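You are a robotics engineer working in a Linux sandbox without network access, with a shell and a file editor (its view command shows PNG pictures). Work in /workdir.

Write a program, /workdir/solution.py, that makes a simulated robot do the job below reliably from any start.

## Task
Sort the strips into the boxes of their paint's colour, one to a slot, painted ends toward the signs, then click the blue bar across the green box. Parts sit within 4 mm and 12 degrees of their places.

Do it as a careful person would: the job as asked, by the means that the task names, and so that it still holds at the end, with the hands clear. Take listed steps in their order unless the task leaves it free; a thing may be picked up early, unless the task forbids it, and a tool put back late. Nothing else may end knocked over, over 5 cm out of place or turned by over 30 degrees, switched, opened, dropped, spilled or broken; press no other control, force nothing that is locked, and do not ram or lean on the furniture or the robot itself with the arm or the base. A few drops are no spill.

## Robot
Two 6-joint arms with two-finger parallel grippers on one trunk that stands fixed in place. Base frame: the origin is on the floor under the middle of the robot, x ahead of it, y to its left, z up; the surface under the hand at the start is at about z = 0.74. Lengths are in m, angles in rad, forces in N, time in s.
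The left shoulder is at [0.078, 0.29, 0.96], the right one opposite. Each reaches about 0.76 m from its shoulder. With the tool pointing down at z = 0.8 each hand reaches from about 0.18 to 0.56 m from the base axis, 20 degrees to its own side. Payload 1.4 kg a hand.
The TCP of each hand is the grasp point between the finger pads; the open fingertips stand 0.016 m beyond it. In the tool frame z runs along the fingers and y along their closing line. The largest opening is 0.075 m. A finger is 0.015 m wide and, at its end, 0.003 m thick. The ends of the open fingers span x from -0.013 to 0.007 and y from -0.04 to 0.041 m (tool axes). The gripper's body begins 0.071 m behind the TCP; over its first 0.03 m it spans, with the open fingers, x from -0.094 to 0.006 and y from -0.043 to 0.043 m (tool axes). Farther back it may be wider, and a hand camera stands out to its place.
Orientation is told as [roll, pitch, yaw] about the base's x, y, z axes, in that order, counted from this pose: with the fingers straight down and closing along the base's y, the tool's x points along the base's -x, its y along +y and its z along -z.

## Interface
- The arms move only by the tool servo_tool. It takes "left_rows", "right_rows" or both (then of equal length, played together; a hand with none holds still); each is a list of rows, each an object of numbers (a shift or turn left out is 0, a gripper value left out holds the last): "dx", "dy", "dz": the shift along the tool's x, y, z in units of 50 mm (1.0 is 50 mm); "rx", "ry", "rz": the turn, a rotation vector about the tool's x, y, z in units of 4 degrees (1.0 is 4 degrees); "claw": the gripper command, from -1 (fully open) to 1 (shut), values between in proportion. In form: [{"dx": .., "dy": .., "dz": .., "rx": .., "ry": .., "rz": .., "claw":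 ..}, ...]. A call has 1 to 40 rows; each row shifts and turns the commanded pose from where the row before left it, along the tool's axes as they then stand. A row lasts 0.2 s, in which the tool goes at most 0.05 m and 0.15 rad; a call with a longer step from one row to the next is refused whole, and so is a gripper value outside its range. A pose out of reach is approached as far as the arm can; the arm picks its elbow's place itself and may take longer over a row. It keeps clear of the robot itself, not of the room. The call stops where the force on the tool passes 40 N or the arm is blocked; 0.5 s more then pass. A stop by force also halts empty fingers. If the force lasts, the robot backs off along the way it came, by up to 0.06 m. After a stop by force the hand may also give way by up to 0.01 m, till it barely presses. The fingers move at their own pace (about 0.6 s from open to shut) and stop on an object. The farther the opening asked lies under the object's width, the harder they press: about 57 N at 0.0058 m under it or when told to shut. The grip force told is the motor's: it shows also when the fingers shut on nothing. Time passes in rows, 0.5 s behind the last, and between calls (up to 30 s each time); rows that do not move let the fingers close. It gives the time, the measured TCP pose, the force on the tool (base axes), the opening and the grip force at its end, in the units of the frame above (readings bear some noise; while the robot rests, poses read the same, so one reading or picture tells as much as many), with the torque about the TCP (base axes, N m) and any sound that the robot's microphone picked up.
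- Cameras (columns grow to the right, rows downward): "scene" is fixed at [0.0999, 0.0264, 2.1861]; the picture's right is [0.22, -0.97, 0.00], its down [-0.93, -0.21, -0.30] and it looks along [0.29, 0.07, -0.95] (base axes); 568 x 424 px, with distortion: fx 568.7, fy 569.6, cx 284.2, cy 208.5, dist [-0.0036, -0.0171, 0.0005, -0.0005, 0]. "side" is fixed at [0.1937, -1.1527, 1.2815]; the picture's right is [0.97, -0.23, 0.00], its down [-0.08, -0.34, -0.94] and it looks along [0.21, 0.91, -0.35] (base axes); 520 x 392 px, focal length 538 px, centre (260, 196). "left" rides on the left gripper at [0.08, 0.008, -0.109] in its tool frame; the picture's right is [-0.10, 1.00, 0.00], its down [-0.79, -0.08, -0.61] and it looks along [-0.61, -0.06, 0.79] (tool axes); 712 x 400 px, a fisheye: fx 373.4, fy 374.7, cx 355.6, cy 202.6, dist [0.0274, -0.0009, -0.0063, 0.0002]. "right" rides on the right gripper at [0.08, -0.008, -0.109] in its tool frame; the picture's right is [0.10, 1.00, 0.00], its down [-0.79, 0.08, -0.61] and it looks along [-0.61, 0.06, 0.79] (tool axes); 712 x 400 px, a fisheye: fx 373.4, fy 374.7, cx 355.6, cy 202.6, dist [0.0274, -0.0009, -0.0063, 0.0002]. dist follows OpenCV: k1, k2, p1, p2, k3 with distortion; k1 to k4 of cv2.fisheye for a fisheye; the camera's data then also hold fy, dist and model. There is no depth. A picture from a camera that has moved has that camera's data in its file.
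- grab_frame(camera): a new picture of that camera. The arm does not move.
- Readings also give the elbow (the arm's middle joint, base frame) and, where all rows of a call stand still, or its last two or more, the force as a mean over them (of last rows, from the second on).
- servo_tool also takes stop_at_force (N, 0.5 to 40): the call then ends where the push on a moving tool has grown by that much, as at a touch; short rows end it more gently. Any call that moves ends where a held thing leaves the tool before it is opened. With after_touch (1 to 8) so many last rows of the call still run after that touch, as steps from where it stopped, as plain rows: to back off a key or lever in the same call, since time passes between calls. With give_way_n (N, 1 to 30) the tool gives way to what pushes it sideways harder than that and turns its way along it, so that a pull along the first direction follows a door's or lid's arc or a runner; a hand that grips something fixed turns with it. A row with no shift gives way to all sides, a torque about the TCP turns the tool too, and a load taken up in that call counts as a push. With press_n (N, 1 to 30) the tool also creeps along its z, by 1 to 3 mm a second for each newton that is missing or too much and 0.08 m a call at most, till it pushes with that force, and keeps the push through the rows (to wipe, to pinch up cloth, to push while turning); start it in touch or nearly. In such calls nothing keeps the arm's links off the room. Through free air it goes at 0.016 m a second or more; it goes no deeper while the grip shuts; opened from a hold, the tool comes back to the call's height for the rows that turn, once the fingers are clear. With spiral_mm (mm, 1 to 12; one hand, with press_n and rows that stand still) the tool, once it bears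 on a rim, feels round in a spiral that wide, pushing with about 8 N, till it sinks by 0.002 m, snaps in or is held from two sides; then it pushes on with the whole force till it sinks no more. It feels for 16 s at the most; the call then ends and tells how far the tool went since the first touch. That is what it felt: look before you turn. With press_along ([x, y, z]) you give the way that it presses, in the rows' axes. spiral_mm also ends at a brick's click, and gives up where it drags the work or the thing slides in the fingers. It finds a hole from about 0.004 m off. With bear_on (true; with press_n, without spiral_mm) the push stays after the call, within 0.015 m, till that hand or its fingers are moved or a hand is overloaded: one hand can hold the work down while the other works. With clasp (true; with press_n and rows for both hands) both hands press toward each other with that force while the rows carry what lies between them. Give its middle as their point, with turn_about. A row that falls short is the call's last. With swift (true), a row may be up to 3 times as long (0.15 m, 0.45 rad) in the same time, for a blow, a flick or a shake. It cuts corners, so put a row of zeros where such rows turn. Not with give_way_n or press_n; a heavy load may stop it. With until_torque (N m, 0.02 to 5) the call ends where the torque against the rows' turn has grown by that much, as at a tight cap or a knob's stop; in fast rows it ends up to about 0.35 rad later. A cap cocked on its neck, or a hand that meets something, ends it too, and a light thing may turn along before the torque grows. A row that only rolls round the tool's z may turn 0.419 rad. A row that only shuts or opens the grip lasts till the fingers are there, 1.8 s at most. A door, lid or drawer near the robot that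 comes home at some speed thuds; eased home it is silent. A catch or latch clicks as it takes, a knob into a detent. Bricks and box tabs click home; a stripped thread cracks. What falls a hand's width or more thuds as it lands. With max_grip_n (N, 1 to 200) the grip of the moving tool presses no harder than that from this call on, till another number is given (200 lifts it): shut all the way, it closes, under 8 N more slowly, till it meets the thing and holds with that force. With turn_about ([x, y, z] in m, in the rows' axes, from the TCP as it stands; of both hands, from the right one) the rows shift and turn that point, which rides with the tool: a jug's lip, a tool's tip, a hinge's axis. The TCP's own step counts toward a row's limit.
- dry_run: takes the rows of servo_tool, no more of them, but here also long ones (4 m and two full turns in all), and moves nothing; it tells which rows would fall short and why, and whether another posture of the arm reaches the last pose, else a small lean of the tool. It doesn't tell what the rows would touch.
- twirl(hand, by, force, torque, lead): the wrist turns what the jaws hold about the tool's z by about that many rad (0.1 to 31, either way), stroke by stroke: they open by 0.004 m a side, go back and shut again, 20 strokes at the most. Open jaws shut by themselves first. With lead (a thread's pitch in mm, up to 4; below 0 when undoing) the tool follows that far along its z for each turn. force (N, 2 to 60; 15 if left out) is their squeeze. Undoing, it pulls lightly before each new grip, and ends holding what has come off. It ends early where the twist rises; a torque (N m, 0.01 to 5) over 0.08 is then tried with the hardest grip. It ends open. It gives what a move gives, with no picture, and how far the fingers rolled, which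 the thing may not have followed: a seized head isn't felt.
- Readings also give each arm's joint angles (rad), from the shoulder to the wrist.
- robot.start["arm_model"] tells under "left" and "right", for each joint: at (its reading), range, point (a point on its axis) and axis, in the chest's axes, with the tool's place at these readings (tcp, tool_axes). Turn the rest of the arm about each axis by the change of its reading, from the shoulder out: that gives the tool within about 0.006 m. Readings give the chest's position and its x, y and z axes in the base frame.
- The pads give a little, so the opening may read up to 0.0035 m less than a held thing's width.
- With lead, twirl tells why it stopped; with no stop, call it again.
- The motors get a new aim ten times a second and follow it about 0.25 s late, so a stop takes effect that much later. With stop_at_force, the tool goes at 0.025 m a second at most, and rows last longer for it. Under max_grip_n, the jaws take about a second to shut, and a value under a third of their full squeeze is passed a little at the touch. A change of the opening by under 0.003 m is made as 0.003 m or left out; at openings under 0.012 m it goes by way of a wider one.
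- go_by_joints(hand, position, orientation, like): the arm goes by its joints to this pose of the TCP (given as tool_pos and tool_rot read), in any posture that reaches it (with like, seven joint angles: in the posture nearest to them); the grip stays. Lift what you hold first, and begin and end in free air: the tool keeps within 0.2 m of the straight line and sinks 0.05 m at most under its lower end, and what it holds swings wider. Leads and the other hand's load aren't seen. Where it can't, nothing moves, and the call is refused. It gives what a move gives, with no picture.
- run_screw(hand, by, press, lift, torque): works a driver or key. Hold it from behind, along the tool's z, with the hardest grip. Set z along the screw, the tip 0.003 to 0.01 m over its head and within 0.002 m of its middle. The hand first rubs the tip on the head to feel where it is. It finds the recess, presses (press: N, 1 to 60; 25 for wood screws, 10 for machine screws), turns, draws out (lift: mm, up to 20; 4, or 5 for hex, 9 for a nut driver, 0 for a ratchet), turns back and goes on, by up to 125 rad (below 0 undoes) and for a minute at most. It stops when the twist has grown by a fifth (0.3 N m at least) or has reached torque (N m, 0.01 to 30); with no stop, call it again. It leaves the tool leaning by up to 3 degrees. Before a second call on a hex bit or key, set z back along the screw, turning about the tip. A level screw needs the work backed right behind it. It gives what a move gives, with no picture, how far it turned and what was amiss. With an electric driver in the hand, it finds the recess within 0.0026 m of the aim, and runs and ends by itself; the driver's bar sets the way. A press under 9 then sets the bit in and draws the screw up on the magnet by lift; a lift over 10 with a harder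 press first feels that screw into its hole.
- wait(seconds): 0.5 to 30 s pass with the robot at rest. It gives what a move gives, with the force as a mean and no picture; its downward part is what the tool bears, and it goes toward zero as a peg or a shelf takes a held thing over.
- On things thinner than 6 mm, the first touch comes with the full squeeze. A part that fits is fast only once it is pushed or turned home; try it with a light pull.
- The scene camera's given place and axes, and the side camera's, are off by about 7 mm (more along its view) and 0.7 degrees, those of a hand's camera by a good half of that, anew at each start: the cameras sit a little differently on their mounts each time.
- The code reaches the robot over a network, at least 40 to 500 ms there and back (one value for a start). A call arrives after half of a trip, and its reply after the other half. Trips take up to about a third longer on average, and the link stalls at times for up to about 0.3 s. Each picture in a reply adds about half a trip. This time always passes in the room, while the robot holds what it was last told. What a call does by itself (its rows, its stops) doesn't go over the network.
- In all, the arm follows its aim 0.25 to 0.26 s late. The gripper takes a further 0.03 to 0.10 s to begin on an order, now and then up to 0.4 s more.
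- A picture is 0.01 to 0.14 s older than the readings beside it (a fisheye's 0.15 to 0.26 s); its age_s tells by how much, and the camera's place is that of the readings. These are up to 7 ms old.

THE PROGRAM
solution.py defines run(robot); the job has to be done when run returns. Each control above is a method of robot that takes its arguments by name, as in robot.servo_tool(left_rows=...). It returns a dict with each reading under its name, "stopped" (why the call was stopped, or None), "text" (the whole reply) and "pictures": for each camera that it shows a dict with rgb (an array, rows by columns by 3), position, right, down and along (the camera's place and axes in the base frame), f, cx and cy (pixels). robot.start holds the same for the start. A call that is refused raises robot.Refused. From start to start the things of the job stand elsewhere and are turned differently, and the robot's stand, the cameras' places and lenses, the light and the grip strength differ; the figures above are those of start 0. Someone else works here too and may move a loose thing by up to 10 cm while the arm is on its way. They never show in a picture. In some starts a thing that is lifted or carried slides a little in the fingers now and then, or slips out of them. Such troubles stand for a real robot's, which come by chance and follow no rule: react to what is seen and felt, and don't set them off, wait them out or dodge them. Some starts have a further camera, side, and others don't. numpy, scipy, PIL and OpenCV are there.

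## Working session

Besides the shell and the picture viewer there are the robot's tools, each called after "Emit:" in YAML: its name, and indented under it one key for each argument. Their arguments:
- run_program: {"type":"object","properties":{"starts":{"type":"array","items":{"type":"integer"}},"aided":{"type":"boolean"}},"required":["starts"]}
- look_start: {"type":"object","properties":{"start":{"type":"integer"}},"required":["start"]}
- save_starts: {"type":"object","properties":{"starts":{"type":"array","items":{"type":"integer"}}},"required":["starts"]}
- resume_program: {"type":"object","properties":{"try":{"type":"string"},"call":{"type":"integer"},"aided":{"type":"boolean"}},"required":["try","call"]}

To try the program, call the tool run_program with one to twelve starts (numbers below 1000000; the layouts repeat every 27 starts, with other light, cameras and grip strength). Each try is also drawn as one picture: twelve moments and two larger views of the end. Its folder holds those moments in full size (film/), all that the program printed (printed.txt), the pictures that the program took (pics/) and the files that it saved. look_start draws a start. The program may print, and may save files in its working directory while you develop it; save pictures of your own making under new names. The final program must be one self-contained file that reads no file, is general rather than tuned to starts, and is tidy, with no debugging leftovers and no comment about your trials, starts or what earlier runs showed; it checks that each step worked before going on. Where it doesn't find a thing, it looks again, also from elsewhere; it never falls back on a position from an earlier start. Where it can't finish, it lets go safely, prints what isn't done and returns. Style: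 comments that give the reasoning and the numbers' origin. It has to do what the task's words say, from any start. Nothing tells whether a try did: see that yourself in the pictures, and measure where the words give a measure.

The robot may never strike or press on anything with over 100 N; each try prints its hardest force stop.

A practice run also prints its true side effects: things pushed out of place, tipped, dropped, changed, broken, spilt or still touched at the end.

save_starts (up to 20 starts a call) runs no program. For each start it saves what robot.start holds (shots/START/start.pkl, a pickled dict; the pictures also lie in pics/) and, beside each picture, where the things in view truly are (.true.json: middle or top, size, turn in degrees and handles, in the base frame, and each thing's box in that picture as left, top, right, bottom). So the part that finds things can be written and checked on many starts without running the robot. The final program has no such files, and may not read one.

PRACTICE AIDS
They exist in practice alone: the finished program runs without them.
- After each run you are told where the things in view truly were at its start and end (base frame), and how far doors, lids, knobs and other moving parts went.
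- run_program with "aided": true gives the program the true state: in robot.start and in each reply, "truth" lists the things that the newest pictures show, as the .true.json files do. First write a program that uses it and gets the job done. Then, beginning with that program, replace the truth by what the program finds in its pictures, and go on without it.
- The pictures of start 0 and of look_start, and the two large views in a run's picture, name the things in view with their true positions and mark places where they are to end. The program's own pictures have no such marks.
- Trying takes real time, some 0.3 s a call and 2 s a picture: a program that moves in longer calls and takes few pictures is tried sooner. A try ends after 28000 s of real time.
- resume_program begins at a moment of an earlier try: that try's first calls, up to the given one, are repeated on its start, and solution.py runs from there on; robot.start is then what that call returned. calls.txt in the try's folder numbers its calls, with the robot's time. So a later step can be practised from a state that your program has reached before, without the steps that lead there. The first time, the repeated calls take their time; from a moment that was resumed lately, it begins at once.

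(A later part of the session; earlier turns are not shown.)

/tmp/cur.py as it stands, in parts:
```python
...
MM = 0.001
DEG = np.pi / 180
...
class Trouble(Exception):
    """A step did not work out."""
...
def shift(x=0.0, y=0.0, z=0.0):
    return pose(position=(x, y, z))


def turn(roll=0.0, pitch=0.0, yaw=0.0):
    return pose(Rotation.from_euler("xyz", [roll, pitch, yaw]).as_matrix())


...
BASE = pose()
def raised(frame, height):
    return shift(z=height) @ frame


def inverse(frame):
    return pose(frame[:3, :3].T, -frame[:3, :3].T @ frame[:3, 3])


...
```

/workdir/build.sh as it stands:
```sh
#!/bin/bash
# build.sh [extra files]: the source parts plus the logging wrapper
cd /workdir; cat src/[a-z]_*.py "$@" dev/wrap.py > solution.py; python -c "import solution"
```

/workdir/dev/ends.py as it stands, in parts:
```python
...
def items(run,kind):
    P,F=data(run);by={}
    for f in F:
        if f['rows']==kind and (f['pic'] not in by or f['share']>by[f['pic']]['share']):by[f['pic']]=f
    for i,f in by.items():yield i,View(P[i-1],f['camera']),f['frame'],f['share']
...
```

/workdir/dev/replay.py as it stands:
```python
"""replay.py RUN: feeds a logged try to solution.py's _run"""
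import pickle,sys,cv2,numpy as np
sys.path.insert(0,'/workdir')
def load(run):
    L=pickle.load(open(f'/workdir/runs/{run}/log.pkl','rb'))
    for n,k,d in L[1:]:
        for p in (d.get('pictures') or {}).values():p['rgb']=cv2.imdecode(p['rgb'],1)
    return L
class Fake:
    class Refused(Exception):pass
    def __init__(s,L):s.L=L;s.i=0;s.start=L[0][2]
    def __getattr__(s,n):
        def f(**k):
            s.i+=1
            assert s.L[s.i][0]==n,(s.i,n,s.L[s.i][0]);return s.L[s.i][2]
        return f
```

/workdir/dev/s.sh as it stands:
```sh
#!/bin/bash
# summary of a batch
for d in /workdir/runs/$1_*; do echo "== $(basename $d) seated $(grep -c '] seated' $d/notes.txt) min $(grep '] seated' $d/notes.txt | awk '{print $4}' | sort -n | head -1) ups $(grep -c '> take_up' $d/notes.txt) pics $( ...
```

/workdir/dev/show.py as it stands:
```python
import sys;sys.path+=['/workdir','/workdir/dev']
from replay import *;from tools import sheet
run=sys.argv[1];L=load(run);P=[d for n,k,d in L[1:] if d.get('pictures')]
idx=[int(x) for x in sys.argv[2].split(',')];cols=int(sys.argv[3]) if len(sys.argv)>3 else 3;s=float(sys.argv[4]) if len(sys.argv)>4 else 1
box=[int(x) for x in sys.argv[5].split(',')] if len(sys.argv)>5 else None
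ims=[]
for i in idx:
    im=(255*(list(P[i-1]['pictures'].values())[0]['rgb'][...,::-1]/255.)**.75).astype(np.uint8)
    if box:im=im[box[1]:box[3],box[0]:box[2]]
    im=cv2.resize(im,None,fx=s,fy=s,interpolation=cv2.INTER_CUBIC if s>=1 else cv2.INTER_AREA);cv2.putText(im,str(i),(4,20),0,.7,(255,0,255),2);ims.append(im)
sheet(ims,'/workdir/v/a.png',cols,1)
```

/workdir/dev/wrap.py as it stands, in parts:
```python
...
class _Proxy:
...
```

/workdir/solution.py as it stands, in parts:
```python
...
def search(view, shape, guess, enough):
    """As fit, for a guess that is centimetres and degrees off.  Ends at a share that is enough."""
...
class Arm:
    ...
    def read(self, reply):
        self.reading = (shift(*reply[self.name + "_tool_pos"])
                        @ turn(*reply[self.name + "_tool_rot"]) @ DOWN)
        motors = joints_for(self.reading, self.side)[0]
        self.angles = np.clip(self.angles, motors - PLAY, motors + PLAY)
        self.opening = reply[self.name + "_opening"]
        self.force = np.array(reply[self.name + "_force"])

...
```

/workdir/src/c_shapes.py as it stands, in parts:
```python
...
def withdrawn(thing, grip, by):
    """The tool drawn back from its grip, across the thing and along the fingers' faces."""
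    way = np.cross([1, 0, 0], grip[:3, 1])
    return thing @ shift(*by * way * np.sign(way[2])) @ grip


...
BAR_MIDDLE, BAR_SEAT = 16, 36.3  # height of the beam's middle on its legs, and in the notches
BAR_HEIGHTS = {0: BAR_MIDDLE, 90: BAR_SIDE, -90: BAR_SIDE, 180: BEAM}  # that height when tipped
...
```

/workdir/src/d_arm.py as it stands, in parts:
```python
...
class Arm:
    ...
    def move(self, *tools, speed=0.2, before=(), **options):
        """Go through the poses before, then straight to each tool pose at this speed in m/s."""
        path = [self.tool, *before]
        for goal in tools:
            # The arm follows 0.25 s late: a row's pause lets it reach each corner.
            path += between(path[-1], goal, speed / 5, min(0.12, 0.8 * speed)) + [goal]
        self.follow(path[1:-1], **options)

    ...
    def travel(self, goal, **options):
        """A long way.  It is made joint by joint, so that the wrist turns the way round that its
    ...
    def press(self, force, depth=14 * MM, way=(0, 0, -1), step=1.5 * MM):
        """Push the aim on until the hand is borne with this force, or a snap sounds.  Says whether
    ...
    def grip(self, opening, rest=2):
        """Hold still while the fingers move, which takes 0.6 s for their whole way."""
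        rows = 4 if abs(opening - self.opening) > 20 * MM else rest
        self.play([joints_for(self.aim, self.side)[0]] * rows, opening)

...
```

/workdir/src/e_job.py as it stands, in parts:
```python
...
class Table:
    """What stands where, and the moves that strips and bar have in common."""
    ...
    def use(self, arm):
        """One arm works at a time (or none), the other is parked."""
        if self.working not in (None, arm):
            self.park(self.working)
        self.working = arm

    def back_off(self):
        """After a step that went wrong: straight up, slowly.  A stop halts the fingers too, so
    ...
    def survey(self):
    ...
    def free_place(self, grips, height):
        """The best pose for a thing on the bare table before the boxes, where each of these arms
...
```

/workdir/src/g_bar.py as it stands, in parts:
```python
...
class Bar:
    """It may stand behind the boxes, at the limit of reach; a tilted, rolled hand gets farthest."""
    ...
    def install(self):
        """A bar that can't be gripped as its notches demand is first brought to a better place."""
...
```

View /workdir/v/a.png

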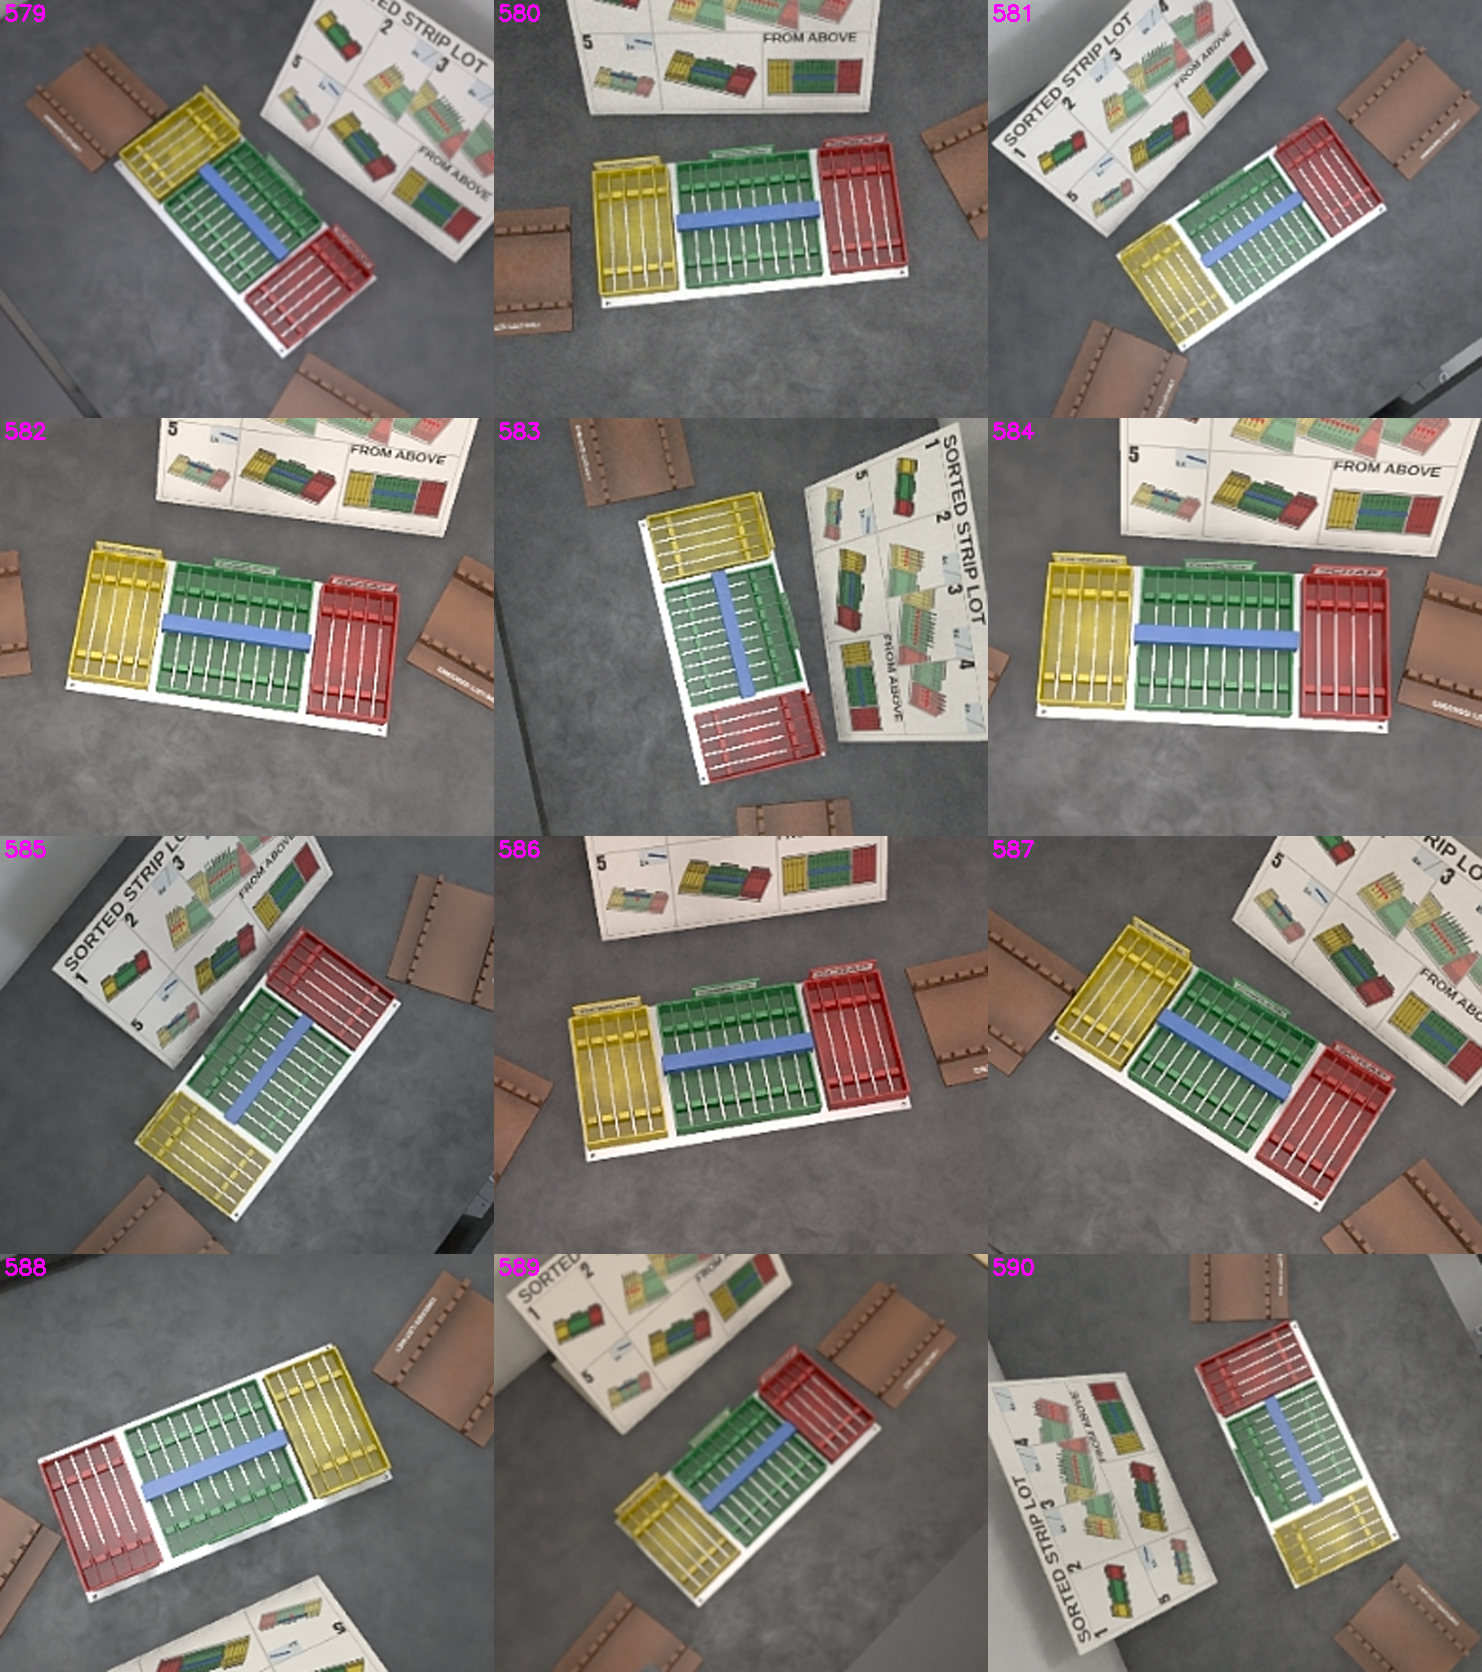

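```bash
cd /workdir; cat dev/t_tip2.py; echo ------; cat dev/t_drop.py; echo -----; cat dev/wrap.py
```

```text
def tip(self, arm):
    middle = shift(z=(BAR_HEIGHTS[self.tipped] - BAR_MIDDLE) * MM)
    rolled = inverse(arm.held @ middle @ turn(65 * DEG * arm.side))
    above, drawn_back = raised(rolled, 15 * MM), withdrawn(BASE, rolled, 25 * MM)
    place = self.table.free_place([(arm, above), (arm, drawn_back)], 12 * MM)
    arm.travel(raised(place @ above, 25 * MM))
    arm.move(place @ above, speed=0.02)
    arm.press(8, 28 * MM)
    arm.held = None
    arm.grip(arm.opening + 10 * MM)
    arm.move(place @ drawn_back, speed=0.02, free=False, rest=0)


def run(robot):
    table = Table(robot); table.survey()
    job = Bar(table)
    state = {'n': 1 + (int(robot.start["left_tool_pos"][0] * 1e4) % 3 == 0), 'ups': 0}
    print('tips', state['n'], end='; ')
    turn_up, lay = Bar.turn_up, Bar.lay
    def up(self, arm):
        print(_Proxy.npic, arm.name, self.tipped, round(arm.opening * 1000), end='; ')
        state['ups'] += 1
        if state['ups'] > 7: raise SystemExit
        if state['n']:
            state['n'] -= 1; tip(self, arm); raise Trouble('tipped on purpose')
        turn_up(self, arm)
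    def fake(self, arm, roll):
        if state['n']:
            state['n'] -= 1; tip(self, arm); raise Trouble('tipped on purpose')
        print(_Proxy.npic, 'lay', {k: round(float(v), 2) for k, v in self.votes.items()})
        lay(self, arm, roll)
    Bar.turn_up, Bar.lay = up, fake
    job.install(); print('installed')
    table.back_off(); table.use(None)
------


def drops(table, count, seed):
    rng = np.random.default_rng(seed)
    state = {'n': count}
    lay = Bar.lay
    def fake(self, arm, roll):
        if not state['n']:
            return lay(self, arm, roll)
        state['n'] -= 1; state['since'] = 0
        for _ in range(500):
            frame = (table.boxes[arm] @ shift(rng.uniform(-0.13, 0.1), rng.uniform(-0.36, 0.36), rng.uniform(0.09, 0.13))
                     @ turn(yaw=rng.uniform(-np.pi, np.pi)) @ turn(rng.uniform(-0.6, 0.6)))
            tool = arm.cleared(frame @ inverse(arm.held))
            if arm.ease(tool) > 0.15 and table.room(arm, carry(levelled(frame, TABLE + 0.016), BAR_LINE)).min() < 0: break
        arm.travel(tool)
        arm.held = None
        note('DROP', frame[:3, 3] * 1000)
        arm.grip(50 * MM)
        self.believe(0)
        raise Trouble('dropped on purpose')
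    Bar.lay = fake
    for k in range(count + 1):
        try:
            Bar(table).install(); print('installed', state['n']); break
        except Trouble as t:
            print('gave up at', _Proxy.npic, t, state['n']); 
            if k: break
    table.back_off(); table.use(None)


def run(robot):
    table = resumed(robot)
    drops(table, 6, 1)
-----


# ---- development wrapper
import pickle as _pk, traceback as _tb
np.set_printoptions(precision=4, suppress=True, linewidth=200)
_LOG = []
_TXT = []
def note(*a):
    _TXT.append('[%d %.0f] ' % (_Proxy.npic, _Proxy.time) + ' '.join(str(np.round(x, 2)) if isinstance(x, (np.ndarray, float, np.floating)) else str(x) for x in a))
class _Proxy:
    npic = 0; time = 0
    def __init__(s, r):
        s._r = r; s.start = r.start; s.Refused = r.Refused; _LOG.append(('start', {}, r.start))
    def __getattr__(s, n):
        f = getattr(s._r, n)
        def g(**k):
            r = f(**k); d = dict(r)
            if d.get('pictures'):
                _Proxy.npic += 1
                d['pictures'] = {c: dict(p, rgb=cv2.imencode('.png', p['rgb'])[1]) for c, p in d['pictures'].items()}
            _Proxy.time = r.get('time', _Proxy.time)
            if r.get('stopped') or 'out of reach' in r.get('text', ''): note('STOP', r.get('stopped'), [l for l in r['text'].split('\n') if 'reach' in l])
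            for key in r:
                if 'sound' in key or 'hear' in key: note('SOUND', key, r[key])
            _LOG.append((n, k, d)); return r
        return g
import sys as _sys
_FITS = []
def _who(n=2):
    f = _sys._getframe(n)
    while f.f_code.co_name in ('<genexpr>', '<listcomp>', 'best_of', 'w', 'fit', 'see_bar', '<dictcomp>'): f = f.f_back
    return f.f_code.co_name
_fit, _see_bar, _refine, _lengthwise, _near_end, _spot, _search = fit, see_bar, refine, lengthwise, near_end, spot, search
_BAR_ROWS = len(bar_shape().rows)
def _keep(view, rows, guess, doubt, r, what):
    note(what, r[1], to_step(inverse(guess) @ r[0]) * 1000, r[0][:3, 3] * 1000)
    _FITS.append(dict(pic=_Proxy.npic, camera=view.camera, blind=np.packbits(view.blind), screens=view.screens, rows=rows, guess=guess, doubt=doubt, frame=r[0], share=r[1])); return r
def fit(view, shape, guess, doubt):
    r = _fit(view, shape, guess, doubt); who = _who()
    return r if len(shape.rows) == _BAR_ROWS or who in ('sweep', 'best_in_row', 'find_board') else _keep(view, len(shape.rows), guess, doubt, r, 'fit:' + who)
def see_bar(view, guess, doubt, tipped=0):
    return _keep(view, _BAR_ROWS, guess, doubt, _see_bar(view, guess, doubt, tipped), 'bar:' + _who() + (' t%d' % tipped if tipped else ''))
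def refine(view, shape, frame, guess, doubt, *a):
    r = _refine(view, shape, frame, guess, doubt, *a)
    if _sys._getframe(1).f_code.co_name == 'take_up': note('touched', r[1], to_step(inverse(guess) @ r[0]) * 1000, r[0][:3, 3] * 1000)
    return r
def lengthwise(view, strip):
    r = _lengthwise(view, strip); note('lengthwise', (inverse(strip) @ r[0])[0, 3] * 1000, r[1] is NO_TURN); return r
def near_end(*a):
    r = _near_end(*a); note('end', r * 1000); return r
def spot(view, patches, *a):
    r = _spot(view, patches, *a); note('spot', patches[0][0], r[0][:2, 3] * 1000, np.arctan2(r[0][1, 0], r[0][0, 0]) / DEG, r[1]); return r
def search(*a):
    r = _search(*a); note('search', r[1]); return r
def _trouble(s, m):
    Exception.__init__(s, m); note('TROUBLE', _who(), m)
Trouble.__init__ = _trouble
def _trace(cls, name, after=None):
    f = getattr(cls, name)
    def w(s, *a, **k):
        if after is None: note('>', name, *[x.name if isinstance(x, Arm) else x[:3, 3] * 1000 if isinstance(x, np.ndarray) and x.shape == (4, 4) else x for x in a])
        r = f(s, *a, **k)
        if after is not None: note('<', name, *after(s, r, a))
        return r
    setattr(cls, name, w)
for _c, _n in ((Strips, 'sort_one'), (Strips, 'take_up'), (Strips, 'place'), (Bar, 'drag'), (Bar, 'fetch'), (Bar, 'take'), (Bar, 'lay'), (Bar, 'turn_up'), (Bar, 'click'), (Table, 'put_down')): _trace(_c, _n)
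_trace(Arm, 'press', lambda s, r, a: (r, s.tool[:3, 3] * 1000, s.force))
_trace(Table, 'calibrate', lambda s, r, a: [x.offsets * 1000 for x in s.arms])
_trace(Table, 'free_place', lambda s, r, a: (r[:3, 3] * 1000, np.arctan2(r[1, 0], r[0, 0]) / DEG))
_trace(Strips, 'take', lambda s, r, a: (to_step(inverse(a[0].held))[:3] * 1000,))
_share = Crossings.share
def _sh(s, within=1.0):
    r = _share(s, within)
    if within == 1.5: note('seated', r)
    return r
Crossings.share = _sh
_run = run
def run(robot):
    try:
        p = _Proxy(robot); _run(p); p.grab_frame(camera='scene')
    except BaseException:
        note(_tb.format_exc()); print(_tb.format_exc()[-600:])
    finally:
        open('notes.txt', 'w').write('\n'.join(_TXT) + '\n'); _pk.dump(_LOG, open('log.pkl', 'wb')); _pk.dump(_FITS, open('fits.pkl', 'wb'))
_trace(Table, 'find_board', lambda s, r, a: ([f[0][:3, 3] * 1000 for f in s.fixtures], s.arms[0].farthest * 1000))
_trace(Table, 'plan_passing', lambda s, r, a: (a[0].name, a[0].opening * 1000, r[0][:3, 3] * 1000)); _trace(Strips, 'turn_up'); _trace(Arm, 'touch_down', lambda s, r, a: (s.tool[:3, 3] * 1000, s.force))
_trace(Bar, 'close_on', lambda s, r, a: (a[0].name, a[0].opening * 1000, to_step(inverse(a[0].held))[:3] * 1000, a[0].force))
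_trace(Bar, 'see_fallen', lambda s, r, a: (r[1], r[0][:3, 3] * 1000, Rotation.from_matrix(r[0][:3, :3]).as_euler('xyz') / DEG))
```

```bash
cd /workdir; cat > dev/t_tip3.py <<'EOF'


def tip(self, arm):
    middle = shift(z=(BAR_HEIGHTS[self.tipped] - BAR_MIDDLE) * MM)
    rolled = inverse(arm.held @ middle @ turn(65 * DEG * arm.side))
    above, drawn_back = raised(rolled, 15 * MM), withdrawn(BASE, rolled, 25 * MM)
    place = self.table.free_place([(arm, above), (arm, drawn_back)], 12 * MM)
    arm.travel(raised(place @ above, 25 * MM))
    arm.move(place @ above, speed=0.02)
    arm.press(8, 28 * MM)
    arm.held = None
    arm.grip(arm.opening + 10 * MM)
    arm.move(place @ drawn_back, speed=0.02, free=False, rest=0)


def run(robot):
    table = Table(robot); table.survey()
    job = Bar(table)
    state = {'n': 1 + (int(robot.start["left_tool_pos"][0] * 1e4) % 2 == 0), 'ups': 0}
    print('tips', state['n'], end='; ')
    turn_up, lay = Bar.turn_up, Bar.lay
    def up(self):
        arm = table.holder
        print(_Proxy.npic, arm.name, self.tipped, round(arm.opening * 1000), end='; ')
        state['ups'] += 1
        if state['ups'] > 7: raise SystemExit
        if state['n']:
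            state['n'] -= 1; tip(self, arm); raise Trouble('tipped on purpose')
        turn_up(self)
    def fake(self, arm, roll):
        if state['n']:
            state['n'] -= 1; tip(self, arm); raise Trouble('tipped on purpose')
        print(_Proxy.npic, 'lay', {k: round(float(v), 2) for k, v in self.votes.items()})
        lay(self, arm, roll)
    Bar.turn_up, Bar.lay = up, fake
    job.install(); print('installed')
    table.back_off(); table.use(None)
EOF
./build.sh dev/t_tip3.py
```

```text
(no output)
```

Emit:
run_program:
  starts: [579,582,584,588]
  aided: true

```text
start 579: the program ran to its end; ended at 438 s after 272 calls; force stops 0; side effects: none; picture: runs/057_start579/film.png
truly, at the start (base frame, m): yellow-tipped strip middle [0.498, 0.498, 0.766], turned -86.0 degrees; green-tipped strip middle [0.499, 0.476, 0.766], turned -86.0 degrees; green-tipped strip middle [0.501, 0.454, 0.766], turned 94.0 degrees; yellow-tipped strip middle [0.502, 0.432, 0.766], turned -86.0 degrees; green-tipped strip middle [0.503, 0.41, 0.766], turned -86.0 degrees; yellow-tipped strip middle [0.505, 0.388, 0.766], turned 94.0 degrees; yellow-tipped strip middle [0.506, 0.366, 0.766], turned -86.0 degrees; green-tipped strip middle [0.507, 0.345, 0.766], turned -86.0 degrees; green-tipped strip middle [0.412, -0.192, 0.766], turned -73.0 degrees; red-tipped strip middle [0.419, -0.213, 0.766], turned 107.0 degrees; green-tipped strip middle [0.425, -0.234, 0.766], turned -73.0 degrees; green-tipped strip middle [0.432, -0.255, 0.766], turned -73.0 degrees; red-tipped strip middle [0.438, -0.276, 0.766], turned -73.0 degrees; red-tipped strip middle [0.445, -0.297, 0.766], turned -73.0 degrees; green-tipped strip middle [0.452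, -0.318, 0.766], turned 107.0 degrees; red-tipped strip middle [0.458, -0.339, 0.766], turned -73.0 degrees
truly, at the end (base frame, m): yellow-tipped strip middle [0.498, 0.498, 0.766], turned -86.0 degrees; green-tipped strip middle [0.499, 0.476, 0.766], turned -86.0 degrees; green-tipped strip middle [0.501, 0.454, 0.766], turned 94.0 degrees; yellow-tipped strip middle [0.502, 0.432, 0.766], turned -86.0 degrees; green-tipped strip middle [0.503, 0.41, 0.766], turned -86.0 degrees; yellow-tipped strip middle [0.505, 0.388, 0.766], turned 94.0 degrees; yellow-tipped strip middle [0.506, 0.366, 0.766], turned -86.0 degrees; green-tipped strip middle [0.507, 0.345, 0.766], turned -86.0 degrees; green-tipped strip middle [0.412, -0.192, 0.766], turned -73.0 degrees; red-tipped strip middle [0.419, -0.213, 0.766], turned 107.0 degrees; green-tipped strip middle [0.425, -0.234, 0.766], turned -73.0 degrees; green-tipped strip middle [0.432, -0.255, 0.766], turned -73.0 degrees; red-tipped strip middle [0.438, -0.276, 0.766], turned -73.0 degrees; red-tipped strip middle [0.445, -0.297, 0.766], turned -73.0 degrees; green-tipped strip middle [0.452, -0.318, 0.766], turned 107.0 degrees; red-tipped strip middle [0.458, -0.339, 0.766], turned -73.0 degrees
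tips 2; 39 left -90 16; 47 lay {0: 2.07, 90: 1.39, -90: 1.6, 180: 1.76}
installed

start 582: the program ran to its end; ended at 573 s after 276 calls; force stops 0; side effects: none; picture: runs/057_start582/film.png
truly, at the start (base frame, m): yellow-tipped strip middle [0.458, 0.401, 0.766], turned -73.0 degrees; green-tipped strip middle [0.464, 0.38, 0.766], turned -73.0 degrees; green-tipped strip middle [0.471, 0.359, 0.766], turned 107.0 degrees; yellow-tipped strip middle [0.477, 0.338, 0.766], turned -73.0 degrees; green-tipped strip middle [0.484, 0.317, 0.766], turned -73.0 degrees; yellow-tipped strip middle [0.491, 0.296, 0.766], turned 107.0 degrees; yellow-tipped strip middle [0.497, 0.275, 0.766], turned -73.0 degrees; green-tipped strip middle [0.504, 0.254, 0.766], turned -73.0 degrees; green-tipped strip middle [0.596, -0.348, 0.766], turned -113.0 degrees; red-tipped strip middle [0.588, -0.369, 0.766], turned 67.0 degrees; green-tipped strip middle [0.579, -0.389, 0.766], turned -113.0 degrees; green-tipped strip middle [0.571, -0.409, 0.766], turned -113.0 degrees; red-tipped strip middle [0.562, -0.43, 0.766], turned -113.0 degrees; red-tipped strip middle [0.554, -0.45, 0.766], turned -113.0 degrees; green-tipped strip middle [0.545, -0.47, 0.766], turned 67.0 degrees; red-tipped strip middle [0.537, -0.49, 0.766], turned -113.0 degrees
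truly, at the end (base frame, m): yellow-tipped strip middle [0.458, 0.401, 0.766], turned -73.0 degrees; green-tipped strip middle [0.464, 0.38, 0.766], turned -73.0 degrees; green-tipped strip middle [0.471, 0.359, 0.766], turned 107.0 degrees; yellow-tipped strip middle [0.477, 0.338, 0.766], turned -73.0 degrees; green-tipped strip middle [0.484, 0.317, 0.766], turned -73.0 degrees; yellow-tipped strip middle [0.491, 0.296, 0.766], turned 107.0 degrees; yellow-tipped strip middle [0.497, 0.275, 0.766], turned -73.0 degrees; green-tipped strip middle [0.504, 0.254, 0.766], turned -73.0 degrees; green-tipped strip middle [0.596, -0.348, 0.766], turned -113.0 degrees; red-tipped strip middle [0.588, -0.369, 0.766], turned 67.0 degrees; green-tipped strip middle [0.579, -0.389, 0.766], turned -113.0 degrees; green-tipped strip middle [0.571, -0.409, 0.766], turned -113.0 degrees; red-tipped strip middle [0.562, -0.43, 0.766], turned -113.0 degrees; red-tipped strip middle [0.554, -0.45, 0.766], turned -113.0 degrees; green-tipped strip middle [0.545, -0.47, 0.766], turned 67.0 degrees; red-tipped strip middle [0.537, -0.49, 0.766], turned -113.0 degrees
tips 2; 28 right -90 16; 41 left -90 16; 49 lay {0: 1.8, 90: 1.32, -90: 1.03, 180: 1.16}
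installed

start 584: the program ran to its end; ended at 334 s after 200 calls; force stops 0; side effects: none; picture: runs/057_start584/film.png
truly, at the start (base frame, m): yellow-tipped strip middle [0.459, 0.393, 0.766], turned -111.0 degrees; green-tipped strip middle [0.451, 0.372, 0.766], turned -111.0 degrees; green-tipped strip middle [0.443, 0.351, 0.766], turned 69.0 degrees; yellow-tipped strip middle [0.435, 0.331, 0.766], turned -111.0 degrees; green-tipped strip middle [0.428, 0.31, 0.766], turned -111.0 degrees; yellow-tipped strip middle [0.42, 0.29, 0.766], turned 69.0 degrees; yellow-tipped strip middle [0.412, 0.269, 0.766], turned -111.0 degrees; green-tipped strip middle [0.404, 0.249, 0.766], turned -111.0 degrees; green-tipped strip middle [0.532, -0.331, 0.766], turned -105.0 degrees; red-tipped strip middle [0.526, -0.353, 0.766], turned 75.0 degrees; green-tipped strip middle [0.52, -0.374, 0.766], turned -105.0 degrees; green-tipped strip middle [0.515, -0.395, 0.766], turned -105.0 degrees; red-tipped strip middle [0.509, -0.417, 0.766], turned -105.0 degrees; red-tipped strip middle [0.504, -0.438, 0.766], turned -105.0 degrees; green-tipped strip middle [0.498, -0.459, 0.766], turned 75.0 degrees; red-tipped strip middle [0.492, -0.48, 0.766], turned -105.0 degrees
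truly, at the end (base frame, m): yellow-tipped strip middle [0.459, 0.393, 0.766], turned -111.0 degrees; green-tipped strip middle [0.451, 0.372, 0.766], turned -111.0 degrees; green-tipped strip middle [0.443, 0.351, 0.766], turned 69.0 degrees; yellow-tipped strip middle [0.435, 0.331, 0.766], turned -111.0 degrees; green-tipped strip middle [0.428, 0.31, 0.766], turned -111.0 degrees; yellow-tipped strip middle [0.42, 0.29, 0.766], turned 69.0 degrees; yellow-tipped strip middle [0.412, 0.269, 0.766], turned -111.0 degrees; green-tipped strip middle [0.404, 0.249, 0.766], turned -111.0 degrees; green-tipped strip middle [0.532, -0.331, 0.766], turned -105.0 degrees; red-tipped strip middle [0.526, -0.353, 0.766], turned 75.0 degrees; green-tipped strip middle [0.52, -0.374, 0.766], turned -105.0 degrees; green-tipped strip middle [0.515, -0.395, 0.766], turned -105.0 degrees; red-tipped strip middle [0.509, -0.417, 0.766], turned -105.0 degrees; red-tipped strip middle [0.504, -0.438, 0.766], turned -105.0 degrees; green-tipped strip middle [0.498, -0.459, 0.766], turned 75.0 degrees; red-tipped strip middle [0.492, -0.48, 0.766], turned -105.0 degrees
tips 1; 33 right 90 16; 39 lay {0: 1.71, 90: 1.31, -90: 1.11, 180: 1.13}
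installed

start 588: the program ran to its end; ended at 600 s after 316 calls; force stops 0; side effects: none; picture: runs/057_start588/film.png
truly, at the start (base frame, m): yellow-tipped strip middle [0.454, 0.54, 0.766], turned -58.0 degrees; green-tipped strip middle [0.466, 0.522, 0.766], turned -58.0 degrees; green-tipped strip middle [0.478, 0.503, 0.766], turned 122.0 degrees; yellow-tipped strip middle [0.489, 0.484, 0.766], turned -58.0 degrees; green-tipped strip middle [0.501, 0.465, 0.766], turned -58.0 degrees; yellow-tipped strip middle [0.512, 0.447, 0.766], turned 122.0 degrees; yellow-tipped strip middle [0.524, 0.428, 0.766], turned -58.0 degrees; green-tipped strip middle [0.535, 0.409, 0.766], turned -58.0 degrees; green-tipped strip middle [0.455, -0.202, 0.766], turned -53.0 degrees; red-tipped strip middle [0.468, -0.219, 0.766], turned 127.0 degrees; green-tipped strip middle [0.482, -0.237, 0.766], turned -53.0 degrees; green-tipped strip middle [0.495, -0.255, 0.766], turned -53.0 degrees; red-tipped strip middle [0.508, -0.272, 0.766], turned -53.0 degrees; red-tipped strip middle [0.521, -0.29, 0.766], turned -53.0 degrees; green-tipped strip middle [0.534, -0.308, 0.766], turned 127.0 degrees; red-tipped strip middle [0.547, -0.325, 0.766], turned -53.0 degrees
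truly, at the end (base frame, m): yellow-tipped strip middle [0.454, 0.54, 0.766], turned -58.0 degrees; green-tipped strip middle [0.466, 0.522, 0.766], turned -58.0 degrees; green-tipped strip middle [0.478, 0.503, 0.766], turned 122.0 degrees; yellow-tipped strip middle [0.489, 0.484, 0.766], turned -58.0 degrees; green-tipped strip middle [0.501, 0.465, 0.766], turned -58.0 degrees; yellow-tipped strip middle [0.512, 0.447, 0.766], turned 122.0 degrees; yellow-tipped strip middle [0.524, 0.428, 0.766], turned -58.0 degrees; green-tipped strip middle [0.535, 0.409, 0.766], turned -58.0 degrees; green-tipped strip middle [0.456, -0.202, 0.766], turned -53.0 degrees; red-tipped strip middle [0.469, -0.22, 0.766], turned 127.0 degrees; green-tipped strip middle [0.482, -0.238, 0.766], turned -53.0 degrees; green-tipped strip middle [0.495, -0.255, 0.766], turned -53.0 degrees; red-tipped strip middle [0.508, -0.273, 0.766], turned -53.0 degrees; red-tipped strip middle [0.522, -0.29, 0.766], turned -53.0 degrees; green-tipped strip middle [0.535, -0.308, 0.766], turned 127.0 degrees; red-tipped strip middle [0.548, -0.326, 0.766], turned -53.0 degrees
tips 2; 35 left -90 16; 48 right 180 21; 54 lay {0: 1.55, 90: 1.08, -90: 1.18, 180: 1.29}
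installed
```

```bash
cd /workdir; dev/s.sh 057; grep -n -B12 -A6 'not between' runs/056_start581/notes.txt | cut -c1-170; cat src/[a-z]_*.py > solution.py; python - <<'EOF'
import ast,re
s=open('/workdir/solution.py').read()
t=ast.parse(s)
names=set()
for n in ast.walk(t):
    if isinstance(n,(ast.FunctionDef,ast.ClassDef)): names.add(n.name)
for n in t.body:
    if isinstance(n,ast.Assign):
        for x in ast.walk(n.targets[0]):
            if isinstance(x,ast.Name): names.add(x.id)
    if isinstance(n,(ast.Import,ast.ImportFrom)):
        for a in n.names: names.add(a.asname or a.name)
for n in sorted(names):
    if len(re.findall(r'\b'+re.escape(n)+r'\b',s))<2: print('unused',n)
# unused locals/args
for f in ast.walk(t):
    if isinstance(f,ast.FunctionDef):
        st={x.id for x in ast.walk(f) if isinstance(x,ast.Name) and isinstance(x.ctx,ast.Store)}|{a.arg for a in f.args.args}
        ld={x.id for x in ast.walk(f) if isinstance(x,ast.Name) and isinstance(x.ctx,ast.Load)}
        u=st-ld-{'_','self'}
        if u: print(f.name,u)
attrs=set(re.findall(r'self\.(\w+)\s*=',s))
for a in attrs:
    if len(re.findall(r'\.'+a+r'\b',s))<2: print('attr',a)
print([l for l in s.split('\n') if re.search(r'\b(trial|start \d|runs?\b|debug|tried out|earlier|practice)',l)])
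EOF
```

```text
== 057_start579 seated 0 min  ups 0 pics [55 429] 1 snap
[22 137] STOP stopped in row 8 (left hand): the arm was blocked (forearm on something outside); the commanded pose is no
[22 137] TROUBLE play the left arm was stopped
[32 254] TROUBLE fake tipped on purpose
== 057_start582 seated 0 min  ups 0 pics [53 563] 1 snap
[22 143] TROUBLE see_held it has moved in the fingers
[24 196] TROUBLE see_lying it is not where it was
[28 268] TROUBLE up tipped on purpose
[37 389] TROUBLE fake tipped on purpose
== 057_start584 seated 0 min  ups 0 pics [43 325] 1 snap
[27 192] TROUBLE fake tipped on purpose
== 057_start588 seated 0 min  ups 0 pics [58 591] 1 snap
[28 240] TROUBLE fake tipped on purpose
[35 345] TROUBLE up tipped on purpose
[39 372] TROUBLE take it lies upside down
205-[78 376] fit:see 0.97 [ 3.9   0.16  1.24  0.02 16.37 -1.96] [354.19 103.23 747.24]
206-[78 376] fit:see 1.0 [-0.59 -0.27 -2.39  0.02  5.82 -0.88] [358.31 109.54 743.61]
207-[78 376] fit:see 0.97 [ 9.94  0.16  1.2   0.02 15.44 -1.85] [354.22 103.27 747.2 ]
208-[78 381] < press True [342.44  80.35 756.51] [-0.3  0.   7.6]
209-[78 382] < touch_down [343.77  79.22 757.28] [-0.9  1.4  0.4]
210-[79 382] lengthwise -6.0 True
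211-[79 382] end 0.0
212-[79 382] touched 0.51 [ 0.53  1.2   0.   -0.   18.72 17.74] [354.44 105.24 745.86]
213-[79 382] end 0.0
214-[79 382] touched 0.52 [ 1.06  0.02  0.01  0.01 -2.3  -0.05] [354.93 106.17 745.32]
215-[79 382] end 0.0
216-[79 382] touched 0.52 [ 0.09 -0.    0.    0.01  1.36  0.09] [354.97 106.25 745.38]
217:[79 382] TROUBLE take_up it is not between the fingers
218-[80 392] fit:overviews 0.85 [ 1.28  9.78 -5.07  0.02 -0.   24.  ] [564.07  33.09 740.87]
219-[80 392] spot light [357. 108.] 60.0 0.44
220-[80 392] > take_up [357. 108. 746.] left [-32.38   0.    12.42]
221-[81 401] fit:see 1.0 [-0.    0.2  -0.    0.   -0.    3.35] [356.83 108.1  746.  ]
222-[81 401] lengthwise -2.0 True
223-[81 401] fit:see 1.0 [ 3.18 -0.12 -1.44  0.   11.45 -0.82] [357.52 109.06 744.56]
["pictures.  In a thing's frame z is up, and x runs along the bar or the strips (toward the signs).", '        """Send a run of joint aims, and check that the robot went through with them."""', 'def run(robot):']
```

```bash
cd /workdir; grep -n -B14 -A6 'STOP' runs/057_start579/notes.txt | cut -c1-260; grep -l 'was blocked' runs/*/notes.txt; python dev/show.py 056_start581 78,79,81 3 1.0
```

```text
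83-[22 112] bar:see_lying t90 0.6 [  3.36  -5.1   -3.53  -0.   -28.23  -1.68] [597.56 587.08 755.89]
84-[22 112] fit:see_lying 0.65 [  5.87   2.76   0.77  -0.01 -34.37 -10.03] [596.72 587.2  756.77]
85-[22 112] bar:see_lying t90 0.6 [  6.66   2.35  -0.14  -0.01 -37.29 -13.24] [597.61 587.09 755.86]
86-[22 112] fit:see_lying 0.74 [  2.62   3.22  -1.54   0.01 -17.23   0.94] [594.   594.64 757.87]
87-[22 112] bar:see_lying t-90 0.73 [  3.35   2.93  -2.46   0.01 -18.77  -1.38] [594.79 594.62 756.96]
88-[22 112] fit:see_lying 0.57 [ -4.43  10.81  -1.23   0.04   2.52 -10.2 ] [584.25 591.1  754.77]
89-[22 112] bar:see_lying t-90 0.57 [ -5.47  10.56   0.46   0.04  -2.74 -13.58] [583.36 590.49 756.46]
90-[22 112] fit:see_lying 0.68 [ -1.84   0.25  -1.09   0.01 -12.8    0.73] [590.82 590.32 758.29]
91-[22 112] bar:see_lying t180 0.66 [ -1.18   0.04  -1.95   0.01 -13.91  -1.2 ] [591.52 590.35 757.43]
92-[22 112] fit:see_lying 0.67 [ -6.28   7.75   8.76   0.03  23.11 -10.16] [583.6  587.58 764.76]
93-[22 112] bar:see_lying t180 0.66 [ -5.66   7.53   7.95   0.03  22.16 -12.3 ] [584.26 587.59 763.95]
94-[22 116] < close_on left 21.0 [-40.19  -0.06  15.76] [4.7 2.6 3.3]
95-[22 118] < free_place [329.88 143.5  752.  ] -45.0
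96-[22 134] < press True [305.8  182.39 785.53] [-3.  -1.4  8.6]
97:[22 137] STOP stopped in row 8 (left hand): the arm was blocked (forearm on something outside); the commanded pose is now the measured one []
98-[22 137] TROUBLE play the left arm was stopped
99-[23 145] fit:overviews 0.85 [37.77  4.09  9.04  0.    0.01  7.51] [587.7   87.09 754.07]
100-[23 145] spot blue [321. 137.] 144.0 0.69
101-[23 145] bar:find 0.79 [ 0.4  -0.07 -0.01 -0.    0.    6.04] [320.72 137.29 755.99]
102-[23 145] fit:find 0.6 [-2.17 -3.46  0.   -0.   -0.   62.97] [324.79 138.53 756.  ]
103-[23 145] bar:find t90 0.6 [-0.09 -3.41  0.   -0.   -0.   16.88] [323.08 139.71 756.  ]
runs/011_start10/notes.txt
runs/040_start312/notes.txt
runs/041_start297/notes.txt
runs/047_start297/notes.txt
runs/047_start311/notes.txt
runs/057_start579/notes.txt
```

View /workdir/v/a.png

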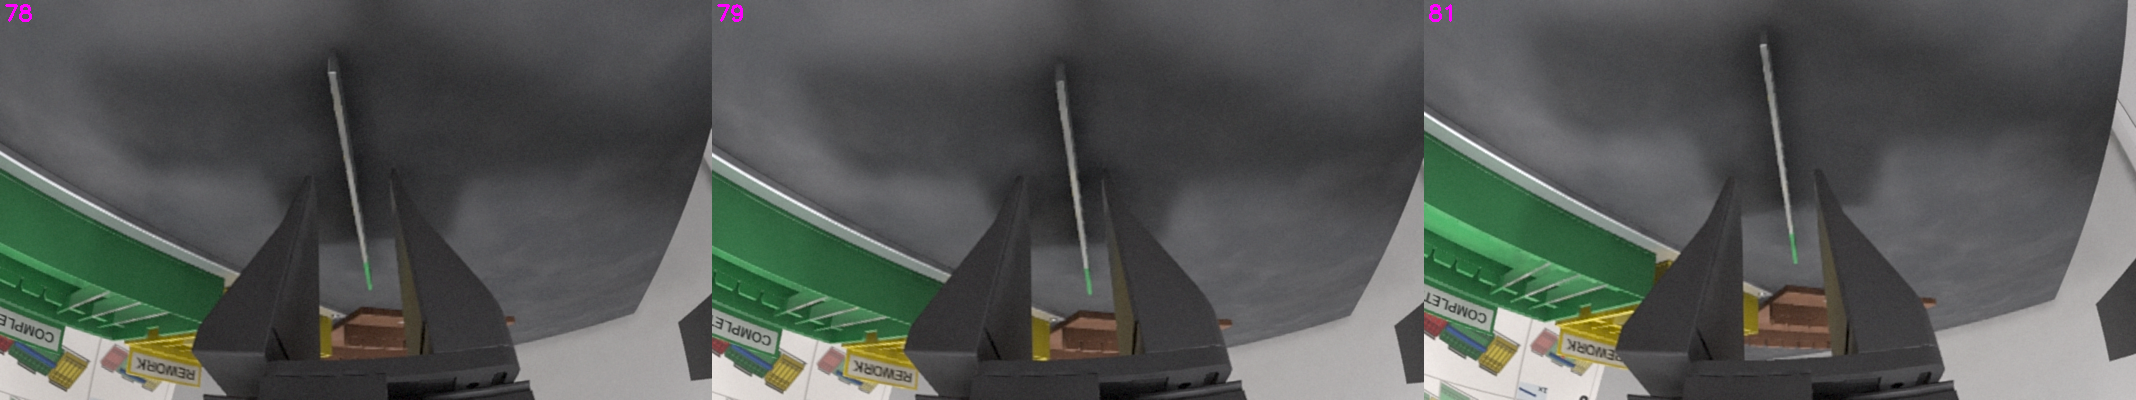

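```bash
cd /workdir; cat src/[a-z]_*.py > solution.py; python -c "import solution; print('ok')"; grep -c "_Proxy" solution.py; md5sum solution.py; cp solution.py old/final_058.py
```

```text
ok
0
f2811aa6de0a1b3f30374107e455d9b1  solution.py
```

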